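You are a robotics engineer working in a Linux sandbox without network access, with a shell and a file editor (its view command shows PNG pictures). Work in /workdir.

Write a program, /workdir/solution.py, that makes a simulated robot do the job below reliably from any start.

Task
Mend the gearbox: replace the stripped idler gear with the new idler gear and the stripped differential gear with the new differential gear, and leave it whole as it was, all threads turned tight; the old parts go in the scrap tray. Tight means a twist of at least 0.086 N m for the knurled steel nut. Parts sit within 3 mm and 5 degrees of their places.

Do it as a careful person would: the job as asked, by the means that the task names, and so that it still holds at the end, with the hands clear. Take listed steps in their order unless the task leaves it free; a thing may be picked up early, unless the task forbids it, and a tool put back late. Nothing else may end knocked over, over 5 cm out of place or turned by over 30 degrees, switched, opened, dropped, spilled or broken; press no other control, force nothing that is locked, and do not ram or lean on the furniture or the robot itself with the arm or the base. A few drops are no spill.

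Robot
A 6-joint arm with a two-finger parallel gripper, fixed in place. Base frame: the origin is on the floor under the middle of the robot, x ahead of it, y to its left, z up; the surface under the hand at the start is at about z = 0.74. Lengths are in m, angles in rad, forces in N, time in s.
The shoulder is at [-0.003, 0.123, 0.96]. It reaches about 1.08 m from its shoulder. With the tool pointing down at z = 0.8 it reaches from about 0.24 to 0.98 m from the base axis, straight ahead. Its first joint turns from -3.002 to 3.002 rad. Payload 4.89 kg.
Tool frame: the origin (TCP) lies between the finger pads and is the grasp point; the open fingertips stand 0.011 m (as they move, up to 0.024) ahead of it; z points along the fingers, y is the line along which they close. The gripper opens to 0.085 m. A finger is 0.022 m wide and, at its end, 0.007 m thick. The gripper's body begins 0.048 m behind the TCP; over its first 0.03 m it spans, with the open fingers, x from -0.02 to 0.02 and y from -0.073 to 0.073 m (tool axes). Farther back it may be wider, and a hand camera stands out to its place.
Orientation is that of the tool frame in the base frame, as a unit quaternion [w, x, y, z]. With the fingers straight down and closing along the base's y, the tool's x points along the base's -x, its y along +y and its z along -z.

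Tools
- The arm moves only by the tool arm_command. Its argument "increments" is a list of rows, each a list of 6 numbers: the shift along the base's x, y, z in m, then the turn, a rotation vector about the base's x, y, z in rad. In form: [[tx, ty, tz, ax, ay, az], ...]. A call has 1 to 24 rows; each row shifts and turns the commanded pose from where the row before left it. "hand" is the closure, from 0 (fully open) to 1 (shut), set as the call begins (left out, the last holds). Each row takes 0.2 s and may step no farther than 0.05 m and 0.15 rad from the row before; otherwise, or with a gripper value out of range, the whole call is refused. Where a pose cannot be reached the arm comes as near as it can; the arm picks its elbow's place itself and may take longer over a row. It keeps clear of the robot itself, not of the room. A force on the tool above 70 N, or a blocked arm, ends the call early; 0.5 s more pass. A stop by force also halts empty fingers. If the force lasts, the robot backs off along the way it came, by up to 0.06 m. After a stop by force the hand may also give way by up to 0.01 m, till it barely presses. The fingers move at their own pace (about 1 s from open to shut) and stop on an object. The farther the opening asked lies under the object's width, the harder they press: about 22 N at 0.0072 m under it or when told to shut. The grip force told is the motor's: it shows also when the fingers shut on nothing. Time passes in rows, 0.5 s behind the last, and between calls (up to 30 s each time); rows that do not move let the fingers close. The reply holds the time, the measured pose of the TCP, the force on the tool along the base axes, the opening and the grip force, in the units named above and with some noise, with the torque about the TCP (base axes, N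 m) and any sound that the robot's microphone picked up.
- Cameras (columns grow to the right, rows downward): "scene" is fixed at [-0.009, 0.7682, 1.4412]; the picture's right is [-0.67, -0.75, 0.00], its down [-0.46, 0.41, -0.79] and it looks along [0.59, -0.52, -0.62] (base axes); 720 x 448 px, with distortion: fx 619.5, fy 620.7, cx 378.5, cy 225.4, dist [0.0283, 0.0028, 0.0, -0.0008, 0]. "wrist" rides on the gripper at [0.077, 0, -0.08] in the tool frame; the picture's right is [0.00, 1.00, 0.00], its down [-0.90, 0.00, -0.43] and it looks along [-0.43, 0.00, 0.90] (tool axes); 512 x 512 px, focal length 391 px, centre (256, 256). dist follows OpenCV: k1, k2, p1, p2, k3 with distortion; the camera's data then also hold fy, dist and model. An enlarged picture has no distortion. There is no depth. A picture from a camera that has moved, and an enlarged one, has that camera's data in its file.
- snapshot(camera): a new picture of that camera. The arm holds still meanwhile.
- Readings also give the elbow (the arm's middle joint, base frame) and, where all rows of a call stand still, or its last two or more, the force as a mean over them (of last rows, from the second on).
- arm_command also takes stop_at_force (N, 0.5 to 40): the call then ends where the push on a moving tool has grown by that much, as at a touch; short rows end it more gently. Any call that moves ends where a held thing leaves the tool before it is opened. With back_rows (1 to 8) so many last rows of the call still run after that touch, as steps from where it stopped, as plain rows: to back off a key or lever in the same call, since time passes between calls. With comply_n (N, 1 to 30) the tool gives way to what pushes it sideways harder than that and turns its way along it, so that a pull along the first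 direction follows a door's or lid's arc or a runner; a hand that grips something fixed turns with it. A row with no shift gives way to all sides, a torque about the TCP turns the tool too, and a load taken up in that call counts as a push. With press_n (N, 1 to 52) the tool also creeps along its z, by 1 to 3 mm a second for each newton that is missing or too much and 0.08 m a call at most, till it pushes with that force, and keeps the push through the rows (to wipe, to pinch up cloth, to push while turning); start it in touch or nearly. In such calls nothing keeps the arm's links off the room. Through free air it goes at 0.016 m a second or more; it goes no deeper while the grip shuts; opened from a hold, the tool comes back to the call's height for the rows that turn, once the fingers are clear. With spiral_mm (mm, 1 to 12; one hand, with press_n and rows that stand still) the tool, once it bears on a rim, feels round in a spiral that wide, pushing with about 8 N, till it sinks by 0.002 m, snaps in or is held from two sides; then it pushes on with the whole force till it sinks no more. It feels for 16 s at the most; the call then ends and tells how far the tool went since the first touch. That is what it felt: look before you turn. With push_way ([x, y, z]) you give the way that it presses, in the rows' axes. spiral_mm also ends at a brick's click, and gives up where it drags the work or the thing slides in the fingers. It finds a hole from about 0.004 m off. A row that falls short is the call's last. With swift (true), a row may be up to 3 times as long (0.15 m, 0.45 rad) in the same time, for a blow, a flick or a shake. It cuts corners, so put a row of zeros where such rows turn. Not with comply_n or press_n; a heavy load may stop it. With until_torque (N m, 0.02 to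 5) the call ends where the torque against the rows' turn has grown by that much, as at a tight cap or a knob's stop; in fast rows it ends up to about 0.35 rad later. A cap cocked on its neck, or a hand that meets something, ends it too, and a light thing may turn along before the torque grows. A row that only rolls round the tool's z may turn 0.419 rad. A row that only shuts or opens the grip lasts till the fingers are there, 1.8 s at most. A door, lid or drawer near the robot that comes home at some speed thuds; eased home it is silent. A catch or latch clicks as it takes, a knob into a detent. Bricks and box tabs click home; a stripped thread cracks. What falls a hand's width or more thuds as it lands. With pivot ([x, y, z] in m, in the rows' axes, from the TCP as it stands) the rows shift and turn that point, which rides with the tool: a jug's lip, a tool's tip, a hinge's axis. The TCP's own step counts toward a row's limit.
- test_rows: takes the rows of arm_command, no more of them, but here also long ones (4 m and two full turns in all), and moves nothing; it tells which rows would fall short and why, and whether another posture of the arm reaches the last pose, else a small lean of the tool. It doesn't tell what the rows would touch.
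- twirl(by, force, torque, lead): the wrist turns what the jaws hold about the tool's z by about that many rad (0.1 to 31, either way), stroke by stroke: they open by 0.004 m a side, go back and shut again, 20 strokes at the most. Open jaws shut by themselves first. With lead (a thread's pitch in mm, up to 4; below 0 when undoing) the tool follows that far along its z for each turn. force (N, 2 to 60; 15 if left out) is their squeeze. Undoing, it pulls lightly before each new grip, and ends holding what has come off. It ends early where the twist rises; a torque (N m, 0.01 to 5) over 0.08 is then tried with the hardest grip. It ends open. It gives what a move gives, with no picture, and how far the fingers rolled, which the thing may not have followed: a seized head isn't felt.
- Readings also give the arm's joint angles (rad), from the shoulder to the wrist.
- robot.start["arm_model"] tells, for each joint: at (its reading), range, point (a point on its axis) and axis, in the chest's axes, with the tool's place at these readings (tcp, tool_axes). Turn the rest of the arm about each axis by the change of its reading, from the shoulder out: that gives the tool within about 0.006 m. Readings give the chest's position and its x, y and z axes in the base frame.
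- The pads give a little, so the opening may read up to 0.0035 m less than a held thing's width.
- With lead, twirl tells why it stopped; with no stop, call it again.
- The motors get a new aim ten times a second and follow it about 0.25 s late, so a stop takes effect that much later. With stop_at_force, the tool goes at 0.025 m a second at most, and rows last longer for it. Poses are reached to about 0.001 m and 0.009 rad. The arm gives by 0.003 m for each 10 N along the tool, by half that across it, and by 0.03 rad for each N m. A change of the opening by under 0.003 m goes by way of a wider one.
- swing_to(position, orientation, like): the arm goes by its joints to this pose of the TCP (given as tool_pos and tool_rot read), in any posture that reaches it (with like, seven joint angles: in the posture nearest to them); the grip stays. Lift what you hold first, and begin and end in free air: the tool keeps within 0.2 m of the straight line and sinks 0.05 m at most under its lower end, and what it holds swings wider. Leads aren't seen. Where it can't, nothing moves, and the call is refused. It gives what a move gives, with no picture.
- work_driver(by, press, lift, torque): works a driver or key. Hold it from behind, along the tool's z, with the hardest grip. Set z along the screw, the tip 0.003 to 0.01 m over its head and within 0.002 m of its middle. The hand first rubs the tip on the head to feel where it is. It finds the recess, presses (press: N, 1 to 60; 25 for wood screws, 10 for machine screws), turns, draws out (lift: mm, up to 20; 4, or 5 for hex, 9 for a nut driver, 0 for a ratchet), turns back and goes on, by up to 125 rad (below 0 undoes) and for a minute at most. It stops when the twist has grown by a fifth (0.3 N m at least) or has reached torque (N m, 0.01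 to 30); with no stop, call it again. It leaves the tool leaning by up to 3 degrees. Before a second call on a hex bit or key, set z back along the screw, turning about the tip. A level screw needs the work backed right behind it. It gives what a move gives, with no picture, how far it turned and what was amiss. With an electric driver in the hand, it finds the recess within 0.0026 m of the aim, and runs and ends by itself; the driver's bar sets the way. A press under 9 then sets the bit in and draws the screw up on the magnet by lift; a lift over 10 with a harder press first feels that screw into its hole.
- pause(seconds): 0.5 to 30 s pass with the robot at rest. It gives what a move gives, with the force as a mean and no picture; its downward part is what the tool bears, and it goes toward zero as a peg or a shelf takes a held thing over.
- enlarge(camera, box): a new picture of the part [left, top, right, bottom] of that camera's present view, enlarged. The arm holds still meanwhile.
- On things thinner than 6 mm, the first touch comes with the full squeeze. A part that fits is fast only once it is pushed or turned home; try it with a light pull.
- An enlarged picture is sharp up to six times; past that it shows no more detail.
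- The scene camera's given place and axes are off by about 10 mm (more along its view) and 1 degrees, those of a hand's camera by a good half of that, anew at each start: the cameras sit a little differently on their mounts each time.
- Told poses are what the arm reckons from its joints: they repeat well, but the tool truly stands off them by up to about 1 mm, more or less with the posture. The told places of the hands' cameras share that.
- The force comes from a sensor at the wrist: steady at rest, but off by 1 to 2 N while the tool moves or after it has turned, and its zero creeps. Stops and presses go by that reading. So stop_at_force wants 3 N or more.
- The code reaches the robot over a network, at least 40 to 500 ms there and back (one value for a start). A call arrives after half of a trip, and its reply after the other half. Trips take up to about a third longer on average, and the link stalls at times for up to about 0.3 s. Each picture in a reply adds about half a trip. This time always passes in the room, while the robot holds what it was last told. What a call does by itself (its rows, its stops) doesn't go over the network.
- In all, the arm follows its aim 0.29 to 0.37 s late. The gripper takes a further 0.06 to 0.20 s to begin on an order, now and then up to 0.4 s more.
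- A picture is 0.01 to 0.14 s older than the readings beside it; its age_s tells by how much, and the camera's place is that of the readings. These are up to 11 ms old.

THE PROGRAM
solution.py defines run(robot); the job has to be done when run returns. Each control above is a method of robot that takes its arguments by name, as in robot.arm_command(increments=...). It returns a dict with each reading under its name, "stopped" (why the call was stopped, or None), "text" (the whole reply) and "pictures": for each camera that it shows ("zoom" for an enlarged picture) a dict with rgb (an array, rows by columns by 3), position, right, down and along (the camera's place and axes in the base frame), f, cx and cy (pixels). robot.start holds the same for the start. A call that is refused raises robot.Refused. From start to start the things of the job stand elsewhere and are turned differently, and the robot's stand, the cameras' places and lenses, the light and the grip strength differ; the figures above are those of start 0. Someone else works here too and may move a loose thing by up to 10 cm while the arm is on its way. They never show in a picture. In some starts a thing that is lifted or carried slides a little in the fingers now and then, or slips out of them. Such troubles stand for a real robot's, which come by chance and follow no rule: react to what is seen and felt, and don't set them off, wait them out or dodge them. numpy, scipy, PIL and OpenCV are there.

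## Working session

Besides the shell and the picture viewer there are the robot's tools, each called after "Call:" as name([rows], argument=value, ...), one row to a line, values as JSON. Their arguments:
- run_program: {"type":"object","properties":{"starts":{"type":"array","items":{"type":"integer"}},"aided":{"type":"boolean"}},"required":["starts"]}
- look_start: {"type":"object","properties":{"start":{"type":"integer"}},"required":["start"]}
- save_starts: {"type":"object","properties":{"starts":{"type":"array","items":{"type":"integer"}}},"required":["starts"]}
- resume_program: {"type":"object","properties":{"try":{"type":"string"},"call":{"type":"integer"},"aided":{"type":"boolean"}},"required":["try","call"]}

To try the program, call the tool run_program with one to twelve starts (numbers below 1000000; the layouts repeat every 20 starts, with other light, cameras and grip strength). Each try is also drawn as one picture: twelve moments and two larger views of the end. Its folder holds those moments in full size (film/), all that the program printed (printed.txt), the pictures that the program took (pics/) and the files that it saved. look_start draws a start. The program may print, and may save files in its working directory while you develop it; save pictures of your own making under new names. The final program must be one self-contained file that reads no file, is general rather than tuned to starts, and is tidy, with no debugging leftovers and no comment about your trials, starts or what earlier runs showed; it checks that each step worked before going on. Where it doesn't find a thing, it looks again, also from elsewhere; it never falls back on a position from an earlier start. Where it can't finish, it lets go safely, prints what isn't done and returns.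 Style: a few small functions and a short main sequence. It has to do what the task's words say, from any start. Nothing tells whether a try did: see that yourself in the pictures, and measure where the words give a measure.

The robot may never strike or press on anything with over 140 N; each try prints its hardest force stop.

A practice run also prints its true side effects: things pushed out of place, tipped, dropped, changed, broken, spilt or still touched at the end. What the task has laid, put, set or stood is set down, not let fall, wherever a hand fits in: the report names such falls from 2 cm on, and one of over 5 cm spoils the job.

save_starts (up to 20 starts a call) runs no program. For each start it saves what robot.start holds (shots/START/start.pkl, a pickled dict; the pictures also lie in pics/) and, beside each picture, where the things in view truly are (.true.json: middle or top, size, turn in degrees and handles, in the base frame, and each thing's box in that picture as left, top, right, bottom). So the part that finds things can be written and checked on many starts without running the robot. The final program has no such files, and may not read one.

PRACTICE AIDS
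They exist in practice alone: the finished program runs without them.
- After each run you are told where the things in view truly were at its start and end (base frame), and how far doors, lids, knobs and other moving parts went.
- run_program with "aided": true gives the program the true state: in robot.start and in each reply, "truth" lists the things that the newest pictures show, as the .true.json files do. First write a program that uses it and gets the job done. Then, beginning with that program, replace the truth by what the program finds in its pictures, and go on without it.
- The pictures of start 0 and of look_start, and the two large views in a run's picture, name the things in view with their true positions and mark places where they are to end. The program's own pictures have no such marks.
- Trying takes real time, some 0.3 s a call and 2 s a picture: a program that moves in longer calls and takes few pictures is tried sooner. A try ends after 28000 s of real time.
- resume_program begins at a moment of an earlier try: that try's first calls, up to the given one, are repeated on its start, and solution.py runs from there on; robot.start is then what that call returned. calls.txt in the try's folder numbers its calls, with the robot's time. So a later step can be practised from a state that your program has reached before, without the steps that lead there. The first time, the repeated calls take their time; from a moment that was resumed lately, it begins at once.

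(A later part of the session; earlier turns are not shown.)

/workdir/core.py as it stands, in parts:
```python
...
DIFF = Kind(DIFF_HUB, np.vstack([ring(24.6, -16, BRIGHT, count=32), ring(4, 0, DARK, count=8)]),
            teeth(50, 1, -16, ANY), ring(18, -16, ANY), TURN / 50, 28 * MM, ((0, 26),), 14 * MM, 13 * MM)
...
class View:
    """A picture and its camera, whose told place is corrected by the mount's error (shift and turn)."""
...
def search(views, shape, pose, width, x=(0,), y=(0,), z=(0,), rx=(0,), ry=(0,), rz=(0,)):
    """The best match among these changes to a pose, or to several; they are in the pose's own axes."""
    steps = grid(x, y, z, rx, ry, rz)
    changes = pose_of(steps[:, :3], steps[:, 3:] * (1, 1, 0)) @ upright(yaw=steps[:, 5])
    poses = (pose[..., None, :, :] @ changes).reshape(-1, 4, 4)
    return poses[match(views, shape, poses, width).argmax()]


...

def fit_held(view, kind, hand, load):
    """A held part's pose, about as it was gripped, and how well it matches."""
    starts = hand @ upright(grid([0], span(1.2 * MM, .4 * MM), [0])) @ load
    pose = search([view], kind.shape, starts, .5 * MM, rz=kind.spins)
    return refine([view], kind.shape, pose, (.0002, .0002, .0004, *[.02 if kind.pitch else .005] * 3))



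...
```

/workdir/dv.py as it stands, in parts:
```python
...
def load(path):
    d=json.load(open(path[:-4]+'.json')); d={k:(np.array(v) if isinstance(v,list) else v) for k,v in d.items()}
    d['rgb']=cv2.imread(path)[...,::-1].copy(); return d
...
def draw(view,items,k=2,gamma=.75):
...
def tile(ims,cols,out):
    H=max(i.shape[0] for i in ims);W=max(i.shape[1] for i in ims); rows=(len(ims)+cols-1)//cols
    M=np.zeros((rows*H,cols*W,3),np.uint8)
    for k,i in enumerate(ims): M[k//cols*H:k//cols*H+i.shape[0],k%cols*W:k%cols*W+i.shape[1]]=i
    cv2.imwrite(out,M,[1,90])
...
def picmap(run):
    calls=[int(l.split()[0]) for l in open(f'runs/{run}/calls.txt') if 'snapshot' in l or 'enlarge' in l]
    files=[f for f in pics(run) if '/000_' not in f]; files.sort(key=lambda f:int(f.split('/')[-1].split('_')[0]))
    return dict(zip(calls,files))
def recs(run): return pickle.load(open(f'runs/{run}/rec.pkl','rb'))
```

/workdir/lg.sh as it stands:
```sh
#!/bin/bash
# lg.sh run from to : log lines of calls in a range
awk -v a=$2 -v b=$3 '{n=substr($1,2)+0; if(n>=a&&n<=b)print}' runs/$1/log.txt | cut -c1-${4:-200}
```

View /workdir/v/a.jpg

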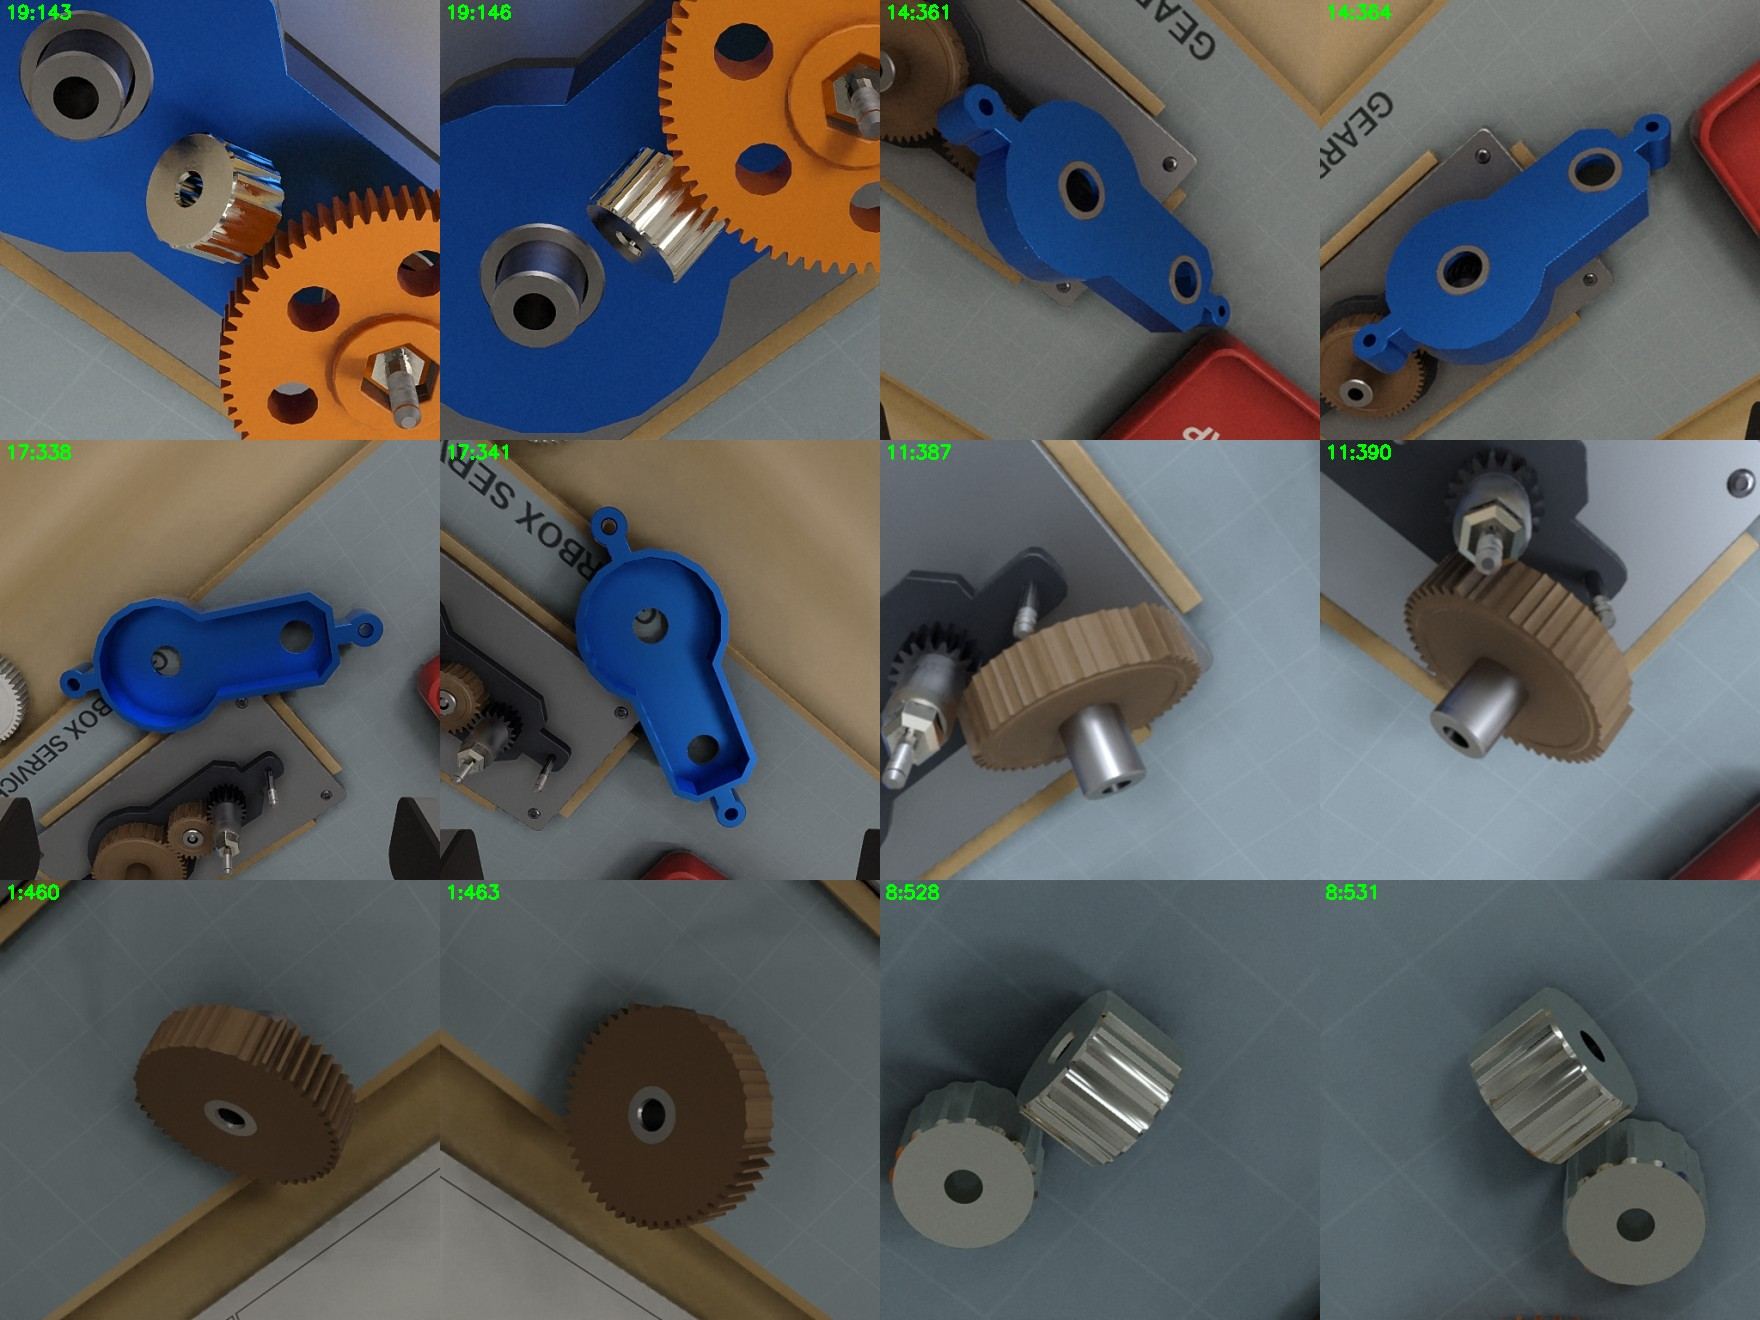

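```bash
cd /workdir && ./lg.sh 019_start13 655 710 190 | grep -v "   T " | cut -c1-190 | tail -42; grep -n "out of reach" runs/019_start13/*.txt | head -3 | cut -c1-400; sed -n '700,708p' runs/019_start13/calls.txt | cut -c1-260
```

```text
[673 1268]   . 13 {'stop_at_force': 3.5} (118.3 -603.2 777.6 y-169.0 l68.3) F [0.4, 0.4, -0.1] Tz -0.08 gap 0.0525 33.1 STOP stopped in row 2: the force on the tool changed by as much as was
[673 1268] > let_go
[674 1269]   . 1 {'hand': 0.24} (118.3 -603.2 777.5 y-169.0 l68.3) F [-0.3, 0.1, -0.6] Tz -0.02 gap 0.0653 0.1  
[675 1270]   . 3 {} (119.8 -602.8 857.3 y-168.9 l68.7) F [0.0, 0.1, -0.9] Tz -0.03 gap 0.0653 0.1  
[676 1273]   . 10 {} (119.3 -603.1 857.1 y-168.9 l0.3) F [0.2, 1.4, 0.9] Tz 0.04 gap 0.0653 0.0  
[676 1273] > find_case
[677 1276]   . 11 {'hand': 0.0} (319.9 -643.6 883.3 y-90.1 l0.4) F [-0.6, 1.9, -0.2] Tz 0.04 gap 0.0851 0.1  
[678 1276]  CASE 678 0.51 (319.1 -643.5 749.3 y-90.1 l0.0)
[678 1276] > find spur gear
[680 1278]   . 6 {'hand': 0.0} (139.0 -599.5 849.2 y-130.5 l0.3) F [0.5, 1.5, 0.5] Tz 0.04 gap 0.0851 0.1  
[683 1282]   . 12 {'hand': 0.0} (139.4 -599.5 849.2 y-50.2 l0.3) F [-0.5, 2.4, -0.3] Tz 0.02 gap 0.0851 0.1  
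[684 1282]  FIT SPUR spur gear [681, 684] -0.00 (125.9 -606.1 761.1 y-27.6 l0.6) moved (-10.1 -10.7 1.8 y-8.9 l0.6) err [16.9, -0.1, 2.1] true yaw 62.0 tilt 180 1.4s
[684 1282]  FIT SPUR.upsets[0] spur gear [681, 684] -0.00 (125.9 -605.8 760.0 y-28.2 l1.6) moved (-10.2 -10.5 0.7 y-9.4 l1.6) err [17.0, 0.1, 1.0] true yaw 62.0 tilt 180 1.3s
[686 1286]   . 7 {'hand': 0.0} (139.3 -599.3 908.9 y-90.3 l0.4) F [-0.6, 1.6, -0.2] Tz 0.03 gap 0.0851 0.0  
[689 1289]   . 7 {'hand': 0.0} (110.0 -606.4 849.5 y-130.3 l0.4) F [0.5, 1.4, 0.7] Tz 0.04 gap 0.0851 0.0  
[692 1292]   . 12 {'hand': 0.0} (109.9 -606.3 849.6 y-50.3 l0.4) F [-0.6, 2.4, -0.3] Tz 0.04 gap 0.0851 0.0  
[693 1292]  FIT SPUR spur gear [690, 693] 0.61 (109.3 -606.6 761.2 y-25.8 l0.3) moved (-0.2 -0.1 1.9 y-25.8 l0.3) err [0.2, -0.7, 2.2] true yaw 62.0 tilt 180 1.3s
[693 1292]  FIT SPUR.upsets[0] spur gear [690, 693] 0.64 (109.3 -606.6 759.4 y-25.8 l0.3) moved (0.0 -0.0 -1.8 y0.0 l0.0) err [0.2, -0.7, 0.4] true yaw 62.0 tilt 180 1.4s
[693 1292]  OFFSET spur gear (-36.5 -247.9 -45.9 y64.3 l0.0)
[693 1292] > pick_up spur gear
[697 1298]   . 6 {'hand': 0.24} (103.4 -607.9 851.9 y-21.3 l16.6) F [-1.7, 2.9, -1.1] Tz -0.05 gap 0.0653 0.2  
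[698 1299]   . 5 {'hand': 0.24} (97.0 -609.6 851.5 y4.4 l31.7) F [-2.1, 3.8, -1.6] Tz -0.27 gap 0.0653 0.1  
[699 1301]   . 3 {'hand': 0.24} (95.6 -610.4 850.7 y14.2 l37.1) F [-2.5, 3.7, -1.6] Tz -0.34 gap 0.0653 0.1  
[700 1304]   . 14 {'stop_at_force': 6} (96.0 -610.1 788.8 y14.1 l37.1) F [0.6, -0.9, 0.2] Tz 0.1 gap 0.0653 0.0  
[701 1305]   . 3 {'stop_at_force': 6} (94.4 -610.8 782.9 y14.2 l37.3) F [-0.2, 0.7, 0.4] Tz -0.07 gap 0.0653 0.0  
[702 1307]   . 6 {'stop_at_force': 4} (102.1 -608.4 774.7 y14.1 l37.0) F [-0.2, -0.3, 0.2] Tz 0.0 gap 0.0653 0.1  
[703 1309]   . 1 {'hand': 1.0} (102.0 -608.4 774.9 y14.1 l37.2) F [-0.2, 0.2, 0.0] Tz -0.03 gap 0.0531 32.8  
[704 1311]   . 6 {'stop_at_force': 6} (102.1 -608.6 782.0 y14.1 l37.2) F [0.2, 0.2, 0.1] Tz -0.02 gap 0.0531 33.7  
[704 1311] > tip_over
[706 1313]   . 2 {} (102.4 -608.1 812.0 y14.1 l37.0) F [-0.2, 0.0, -0.4] Tz -0.02 gap 0.0531 33.3  
[707 1314]   . 13 {} (104.8 -607.3 820.6 y-19.9 l30.2) F [0.7, -0.4, 0.2] Tz 0.01 gap 0.0531 33.3  
[707 1314] TROUBLE the arm does not reach that far
[707 1314] > recover
[708 1315]   . 9 {'stop_at_force': 10} (104.9 -607.3 820.5 y-19.8 l30.3) F [-0.1, -0.3, -0.2] Tz 0.03 gap 0.0531 33.0  
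[708 1315] TROUBLE the arm does not reach that far
[708 1315] > recover
[709 1316]   . 9 {'stop_at_force': 10} (104.9 -607.3 820.5 y-19.8 l30.2) F [0.0, 0.2, -0.1] Tz -0.02 gap 0.0531 33.2  
[709 1316] TROUBLE the arm does not reach that far
[709 1316] > recover
[710 1317]   . 9 {'stop_at_force': 10} (104.9 -607.3 820.5 y-19.8 l30.3) F [0.1, 0.1, 0.0] Tz -0.01 gap 0.0531 33.0  
[710 1317] TROUBLE the arm does not reach that far
[710 1317] > recover
700 1304.1 s arm_command
701 1305.4 s arm_command
702 1307.3 s arm_command
703 1309.4 s arm_command
704 1311.3 s arm_command
705 1311.6 s test_rows
706 1312.7 s arm_command
707 1314.4 s arm_command
708 1315.3 s arm_command
```

```bash
cd /workdir && grep -h "FIT held new diff" runs/019_*/log.txt | cut -c1-200; ./lg.sh 019_start4 425 456 170 | grep -E "FIT|TROUBLE|OFFSET"; echo; ./lg.sh 019_start3 371 800 150 | grep -E "FIT DIFF |   T stripped diff|TROUBLE|OFFSET" | awk '!/FIT/ || $9+0>0.2' | head -20; echo;  ./lg.sh 019_start1 335 560 190 | grep -E "FIT DIFF|   T stripped diff|TROUBLE|OFFSET" | awk '!/FIT/ || $10+0>0.3' | head
```

```text
[429 915]  FIT held new differential gear [429] 0.41 (544.1 295.6 807.8 y-13.9 l0.3) slid (0.2 0.2 0.3 y-4.0 l0.3) err [1.0, -0.5, 0.8] true yaw -22.0 tilt 0 0.0s
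[380 702]  FIT held new differential gear [380] 0.41 (295.8 -643.8 807.7 y-6.6 l0.3) slid (-0.2 -0.1 0.1 y-7.3 l0.3) err [-0.2, -0.9, 0.7] true yaw 115.0 tilt 0 0.0s
[461 914]  FIT held new differential gear [461] 0.45 (541.6 344.2 806.6 y-9.3 l0.7) slid (-0.4 0.8 0.1 y-6.7 l0.5) err [-1.4, -0.6, -0.4] true yaw 62.0 tilt 1 0.0s
[925 2027]  FIT held new differential gear [925] 0.15 (345.3 -593.6 806.6 y10.0 l0.4) slid (0.0 0.1 -0.1 y1.4 l0.4) err [0.2, 0.4, 0.6] true yaw -101.0 tilt 0 0.0s
[956 2079]  FIT held new differential gear [956] 0.41 (345.1 -593.9 807.0 y30.0 l0.3) slid (-0.0 0.1 0.2 y7.1 l0.1) err [0.1, 0.1, -0.0] true yaw -93.0 tilt 0 0.0s
[455 882]  FIT held new differential gear [455] 0.18 (174.8 664.3 806.4 y0.8 l1.0) slid (-0.1 0.5 -0.3 y-5.5 l0.9) err [-0.2, -0.4, 0.4] true yaw -30.0 tilt 0 0.0s
[486 934]  FIT held new differential gear [486] 0.44 (175.2 663.1 806.8 y-0.8 l0.7) slid (-0.2 0.4 -0.3 y-6.9 l0.1) err [0.2, -0.7, -0.2] true yaw -30.0 tilt 0 0.0s
[485 850]  FIT held new differential gear [485] 0.44 (593.0 145.4 807.7 y-9.3 l0.3) slid (0.1 0.3 0.6 y-6.9 l0.1) err [-0.0, 0.4, -0.3] true yaw 54.0 tilt 0 0.0s
[376 775]  FIT held new differential gear [376] 0.45 (294.6 -645.5 807.4 y-1.5 l0.4) slid (-0.2 -0.0 -0.0 y-2.6 l0.2) err [0.7, 0.5, 0.4] true yaw 69.0 tilt 0 0.0s
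[434 847]  FIT IDLER new idler gear [431, 434] 0.62 (147.3 691.0 777.6 y117.0 l1.0) moved (0.2 0.4 0.8 y-0.5 l1.0) err [-0.5, -0.0, 0.6] true yaw -161.0 tilt 0 0.7s
[434 847]  OFFSET new idler gear (-0.8 -0.3 1.1 y76.7 l0.0)
[442 857]  FIT DIFF new differential gear [439, 442] 0.75 (272.8 501.5 777.4 y1.4 l0.1) moved (-0.4 0.1 0.4 y-0.0 l0.1) err [-0.2, -0.5, 0.4] true yaw -36.0 tilt 0 1.0s
[442 857]  OFFSET new differential gear (-37.0 -186.2 -13.1 y-40.8 l0.0)
[455 882]  FIT held new differential gear [455] 0.18 (174.8 664.3 806.4 y0.8 l1.0) slid (-0.1 0.5 -0.3 y-5.5 l0.9) err [-0.2, -0.4, 0.4] true yaw -30.0 tilt 0 0.0s
[455 882] TROUBLE the new differential gear does not lie right in the hand

[373 734] TROUBLE the hand was stopped: let go on purpose
[378 740]    T stripped differential gear [0.353, -0.643, 0.771] yaw 175.0 tilt 21
[384 747]  FIT DIFF stripped differential gear [381, 384] 0.00 (431.3 -614.8 798.1 y-85.7 l0.5) moved (0.0 9.0 7.4 y5.9 l0.5) err [78.4, 28.2, 13.1] t
[393 768]  FIT DIFF stripped differential gear [390, 393] 0.03 (535.9 -635.3 801.3 y84.9 l0.6) moved (-10.9 -6.7 4.6 y-5.1 l0.6) err [182.7, 7.7, 16.3
[399 783]  FIT DIFF stripped differential gear [396, 399] 0.00 (316.2 -576.8 799.1 y3.5 l0.3) moved (-3.0 -8.4 2.4 y3.5 l0.3) err [-36.8, 66.2, 14.1] 
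[405 797]  FIT DIFF stripped differential gear [402, 405] 0.02 (531.5 -604.0 786.7 y81.8 l0.4) moved (2.4 -4.3 -10.0 y-8.2 l0.4) err [178.5, 39.1, 1.7
[411 812]  FIT DIFF stripped differential gear [408, 411] 0.00 (309.2 -584.2 784.8 y-1.7 l21.0) moved (-0.1 -12.2 8.1 y-1.7 l21.0) err [-39.2, 56.8, 0
[417 827]  FIT DIFF stripped differential gear [414, 417] 0.02 (528.1 -608.9 770.0 y95.4 l0.5) moved (9.1 13.2 -6.7 y5.4 l0.5) err [175.2, 34.1, -15.0
[423 841]  FIT DIFF stripped differential gear [420, 423] 0.06 (357.8 -641.5 799.5 y54.6 l7.1) moved (-13.7 -6.3 2.8 y-5.4 l7.1) err [4.7, 3.3, 14.6] 
[432 865]  FIT DIFF stripped differential gear [429, 432] 0.39 (353.0 -648.2 783.3 y67.1 l21.1) moved (-10.2 -9.7 6.6 y7.1 l21.1) err [-0.2, -0.1, -0.
[438 879]  FIT DIFF stripped differential gear [435, 438] 0.00 (345.9 -594.1 774.4 y103.9 l13.8) moved (12.6 6.9 -2.3 y-1.1 l13.8) err [-6.9, 45.6, -1
[444 894]  FIT DIFF stripped differential gear [441, 444] 0.04 (202.8 -631.7 772.0 y67.0 l40.4) moved (-7.9 9.2 -4.7 y-8.0 l40.4) err [-142.0, 15.1, -
[450 909]  FIT DIFF stripped differential gear [447, 450] 0.00 (556.8 -623.2 794.6 y-10.3 l46.1) moved (-2.9 -12.3 -2.1 y-10.3 l46.1) err [211.3, 26.6
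[456 924]  FIT DIFF stripped differential gear [453, 456] 0.02 (344.3 -627.0 804.3 y53.2 l40.6) moved (-10.9 6.8 7.6 y-6.8 l40.6) err [-4.1, 8.1, 22.6
[462 936]  FIT DIFF stripped differential gear [459, 462] 0.00 (433.2 -617.3 789.3 y62.1 l26.3) moved (2.2 -9.6 12.6 y2.1 l26.3) err [74.3, 23.8, 5.7]
[471 962]  FIT DIFF stripped differential gear [468, 471] 0.00 (415.7 -600.3 777.8 y21.7 l41.2) moved (8.4 11.8 1.1 y6.7 l41.2) err [71.5, 39.9, -3.8]
[477 975]  FIT DIFF stripped differential gear [474, 477] 0.00 (405.6 -594.5 798.8 y11.5 l33.7) moved (-7.8 6.1 2.1 y-3.5 l33.7) err [44.9, 47.5, 16.2
[483 987]  FIT DIFF stripped differential gear [480, 483] 0.00 (490.0 -707.9 781.8 y87.4 l0.7) moved (-10.0 -7.3 5.1 y-2.6 l0.7) err [136.9, -64.8, -3
[489 1000]  FIT DIFF stripped differential gear [486, 489] 0.00 (386.7 -609.9 792.8 y36.6 l36.1) moved (-4.2 0.7 -3.9 y6.6 l36.1) err [29.5, 26.0, 10.
[495 1012]  FIT DIFF stripped differential gear [492, 495] 0.00 (377.9 -619.0 766.6 y51.7 l7.2) moved (5.8 4.1 -10.1 y6.7 l7.2) err [24.9, 25.8, -18.2

[335 694] TROUBLE the hand was stopped: stopped in row 8: the held thing left the tool; the commanded pose is now the measured one
[340 701]    T stripped differential gear [0.654, 0.273, 0.764] yaw 73.0 tilt 139
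[523 1172]  FIT DIFF.upsets[0] stripped differential gear [520, 523] 0.40 (527.8 446.4 798.4 y-7.8 l63.7) moved (16.1 -7.0 21.5 y-22.8 l63.7) err [-138.7, 173.5, 28.2] true yaw 73.0 tilt 139
[523 1172]  OFFSET stripped differential gear (-24.1 199.2 7.5 y-5.0 l63.7)
[531 1196] TROUBLE the stripped differential gear is not in the hand
[542 1211]  FIT DIFF.upsets[0] stripped differential gear [539, 542] 0.56 (541.8 456.4 786.3 y6.7 l64.5) moved (24.9 13.4 -8.6 y14.4 l64.5) err [-124.8, 182.9, 16.3] true yaw 73.0 tilt 139 1
[542 1211]  OFFSET stripped differential gear (-10.7 210.0 -4.6 y9.5 l64.5)
[548 1233] TROUBLE the stripped differential gear is not in the hand
```

```bash
cd /workdir && ./lg.sh 019_start13 637 668 190 | grep -E "T spur|FIT|OFFSET|DROP"; for d in runs/019_*; do grep -E "FIT (SPUR|NUT|IDLER)" $d/log.txt | python3 -c "
import sys,re
G={}
for l in sys.stdin:
    m=re.search(r'FIT (\S+) (.*?) (\[.*?\]) (\S+) .*err (\[.*?\]) true yaw \S+ tilt (\d+)',l)
    if m: G.setdefault(m[3],[]).append((m[1],float(m[4]),m[6],m[5]))
for k,v in G.items():
    if len(v)>1 and max(x[1] for x in v)>.36: print('$d'[9:],k,v[0][0],[x[1] for x in v],'tilt',max(v,key=lambda x:x[1])[2:])
"; done | head -50
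```

```text
[637 1214] DROP spur gear (26.6 -154.8 73.2 y88.7 l0.4)
[643 1223]    T spur gear [0.163, -0.671, 0.76] yaw 180.0 tilt 15
[649 1228]  FIT SPUR spur gear [646, 649] -0.00 (215.1 -657.3 751.1 y-103.1 l42.5) moved (-5.6 -0.6 -8.2 y-11.9 l42.5) err [54.9, 11.8, -12.5] true yaw 180.0 tilt 15 1.4s
[649 1228]  FIT SPUR.upsets[0] spur gear [646, 649] -0.00 (215.2 -657.0 749.0 y-108.8 l33.1) moved (-5.9 -0.5 -10.3 y-17.6 l33.1) err [54.9, 14.3, -15.1] true yaw 180.0 tilt 15 1.4s
[658 1240]  FIT SPUR spur gear [655, 658] 0.05 (164.1 -671.9 764.4 y31.5 l17.6) moved (2.2 2.2 5.1 y31.5 l17.6) err [1.8, 0.4, -0.4] true yaw 180.0 tilt 15 1.7s
[658 1240]  FIT SPUR.upsets[0] spur gear [655, 658] 0.53 (163.0 -672.1 763.8 y28.5 l14.5) moved (1.1 1.9 4.5 y28.5 l14.5) err [0.7, -0.1, -1.1] true yaw 180.0 tilt 15 1.8s
[658 1240]  OFFSET spur gear (29.1 -194.2 -41.5 y118.6 l14.5)
start0 [163, 166] NUT [0.58, 0.54, 0.13] tilt ('0', '[0.2, -0.9, 1.5]')
start0 [315, 318] IDLER [0.22, 0.49, 0.0] tilt ('162', '[0.2, -1.1, 1.3]')
start1 [115, 118] SPUR [0.6, 0.57] tilt ('13', '[-1.4, 0.0, -0.3]')
start1 [178, 181] NUT [0.46, 0.58, 0.18] tilt ('180', '[-0.7, 0.5, 0.0]')
start13 [157, 160] NUT [0.18, 0.16, 0.66] tilt ('90', '[0.0, -0.4, 0.1]')
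start13 [557, 560] NUT [0.47, 0.44, 0.16] tilt ('0', '[-0.2, -0.9, 0.5]')
start13 [655, 658] SPUR [0.05, 0.53] tilt ('15', '[0.7, -0.1, -1.1]')
start13 [690, 693] SPUR [0.61, 0.64] tilt ('180', '[0.2, -0.7, 0.4]')
start14 [153, 156] NUT [0.52, 0.49, 0.17] tilt ('0', '[0.7, -0.3, 0.0]')
start17 [87, 90] NUT [0.57, 0.54, 0.14] tilt ('0', '[0.0, 0.7, 0.5]')
start19 [200, 203] NUT [0.45, 0.42, 0.13] tilt ('0', '[-0.3, -0.5, -0.4]')
start19 [239, 242] NUT [0.54, 0.5, 0.17] tilt ('0', '[0.1, 0.1, 0.6]')
start19 [272, 275] NUT [0.58, 0.55, 0.2] tilt ('0', '[-0.0, -0.2, 0.5]')
start19 [473, 476] NUT [0.38, 0.35, 0.24] tilt ('0', '[-0.1, -0.3, 0.6]')
start19 [641, 644] NUT [0.58, 0.56, 0.23] tilt ('0', '[0.1, -0.2, 0.2]')
start19 [826, 829] NUT [0.43, 0.42, 0.16] tilt ('0', '[0.2, -0.0, 0.5]')
start19 [892, 895] NUT [0.48, 0.46, 0.12] tilt ('0', '[0.2, -0.1, 0.8]')
start19 [1189, 1192] NUT [0.41, 0.4, 0.19] tilt ('0', '[0.2, -0.4, -0.1]')
start19 [1279, 1282] NUT [0.49, 0.45, 0.18] tilt ('0', '[0.4, -0.1, 0.5]')
start19 [1300, 1303] NUT [0.58, 0.57, 0.19] tilt ('0', '[0.2, -0.1, 0.6]')
start19 [1318, 1321] NUT [0.55, 0.53, 0.2] tilt ('0', '[0.1, -0.2, 0.2]')
start19 [1357, 1360] NUT [0.46, 0.43, 0.17] tilt ('0', '[0.1, -0.1, 0.6]')
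start19 [1614, 1617] NUT [0.46, 0.41, 0.14] tilt ('0', '[0.1, -0.2, 0.3]')
start19 [1659, 1662] NUT [0.52, 0.49, 0.13] tilt ('0', '[0.2, -0.2, 0.6]')
start19 [1704, 1707] NUT [0.57, 0.49, 0.2] tilt ('0', '[0.1, -0.1, 0.1]')
start19 [1866, 1869] NUT [0.38, 0.23, 0.16] tilt ('0', '[0.9, -1.7, -2.3]')
start19 [1899, 1902] NUT [0.42, 0.42, 0.18] tilt ('0', '[0.0, -0.6, 0.2]')
start19 [1983, 1986] NUT [0.47, 0.43, 0.2] tilt ('0', '[0.1, -0.2, 0.1]')
start19 [1992, 1995] NUT [0.53, 0.51, 0.22] tilt ('0', '[0.1, -0.3, 0.5]')
start19 [2061, 2064] NUT [0.57, 0.49, 0.19] tilt ('0', '[-0.0, -0.4, -0.1]')
start19 [2340, 2343] NUT [0.45, 0.42, 0.13] tilt ('0', '[0.1, 0.2, 0.8]')
start19 [2418, 2421] NUT [0.56, 0.5, 0.18] tilt ('0', '[0.0, 0.0, 0.8]')
start19 [2631, 2634] NUT [0.41, 0.37, 0.17] tilt ('0', '[0.1, -0.3, 0.5]')
start19 [2718, 2721] NUT [0.58, 0.5, 0.2] tilt ('0', '[0.1, -0.3, 0.3]')
start19 [2748, 2751] NUT [0.54, 0.51, 0.17] tilt ('0', '[0.2, -0.1, 0.3]')
start19 [2787, 2790] NUT [0.53, 0.49, 0.21] tilt ('0', '[-0.1, -0.1, 0.5]')
start19 [2968, 2971] NUT [0.42, 0.41, 0.14] tilt ('0', '[0.2, -0.1, 0.5]')
start19 [3028, 3031] NUT [0.48, 0.44, 0.14] tilt ('0', '[0.1, -0.2, 0.2]')
start19 [3058, 3061] NUT [0.48, 0.47, 0.2] tilt ('0', '[0.2, 0.1, 0.3]')
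start19 [3091, 3094] NUT [0.53, 0.5, 0.16] tilt ('0', '[0.1, 0.3, 0.5]')
start19 [3130, 3133] NUT [0.57, 0.55, 0.2] tilt ('0', '[0.1, -0.3, 0.0]')
start19 [3317, 3320] NUT [0.44, 0.42, 0.16] tilt ('0', '[0.1, -0.1, 0.2]')
start19 [3395, 3398] NUT [0.45, 0.43, 0.18] tilt ('0', '[-0.0, -0.1, 0.4]')
start19 [3485, 3488] NUT [0.57, 0.52, 0.21] tilt ('0', '[0.1, 0.0, 1.0]')
start19 [3793, 3796] NUT [0.53, 0.51, 0.24] tilt ('0', '[0.1, -0.2, 0.3]')
start19 [4117, 4120] NUT [0.46, 0.44, 0.18] tilt ('0', '[0.0, -0.1, 0.3]')
start19 [4168, 4171] NUT [0.52, 0.47, 0.14] tilt ('0', '[0.1, 0.0, 0.1]')
start19 [4213, 4216] NUT [0.52, 0.5, 0.14] tilt ('0', '[0.1, -0.2, 0.3]')
start19 [4492, 4495] NUT [0.46, 0.42, 0.16] tilt ('0', '[0.3, 0.2, 0.5]')
start19 [4576, 4579] NUT [0.59, 0.56, 0.22] tilt ('0', '[0.3, -0.1, 0.6]')Exception ignored on flushing sys.stdout:
BrokenPipeError: [Errno 32] Broken pipe
Exception ignored on flushing sys.stdout:
BrokenPipeError: [Errno 32] Broken pipe
Exception ignored on flushing sys.stdout:
BrokenPipeError: [Errno 32] Broken pipe
Exception ignored on flushing sys.stdout:
BrokenPipeError: [Errno 32] Broken pipe
Exception ignored on flushing sys.stdout:
BrokenPipeError: [Errno 32] Broken pipe
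```

```bash
cd /workdir && python3 - <<'E'
from dv import *
ims=[]
for run,ns in (('019_start3',[925,956]),('019_start4',[455,486]),('019_start1',[523,542])):
    M=picmap(run); R=recs(run)
    for n in ns:
        r=max([r for r in R if r[2][-1]==n],key=lambda r:r[6]); v=View(load(M[n]),r[3]); k=DIFF if r[0]=='fit_held' else DIFF.upsets[0]
        im=cv2.resize(draw(v,[(k.shape,r[5],(0,255,0))],k=2),(600,600),interpolation=cv2.INTER_AREA); cv2.putText(im,run[9:]+':'+str(n),(5,18),0,.6,(0,255,0),2); ims.append(im)
tile(ims,3,'v/a.jpg')
E
```

```text
(no output)
```

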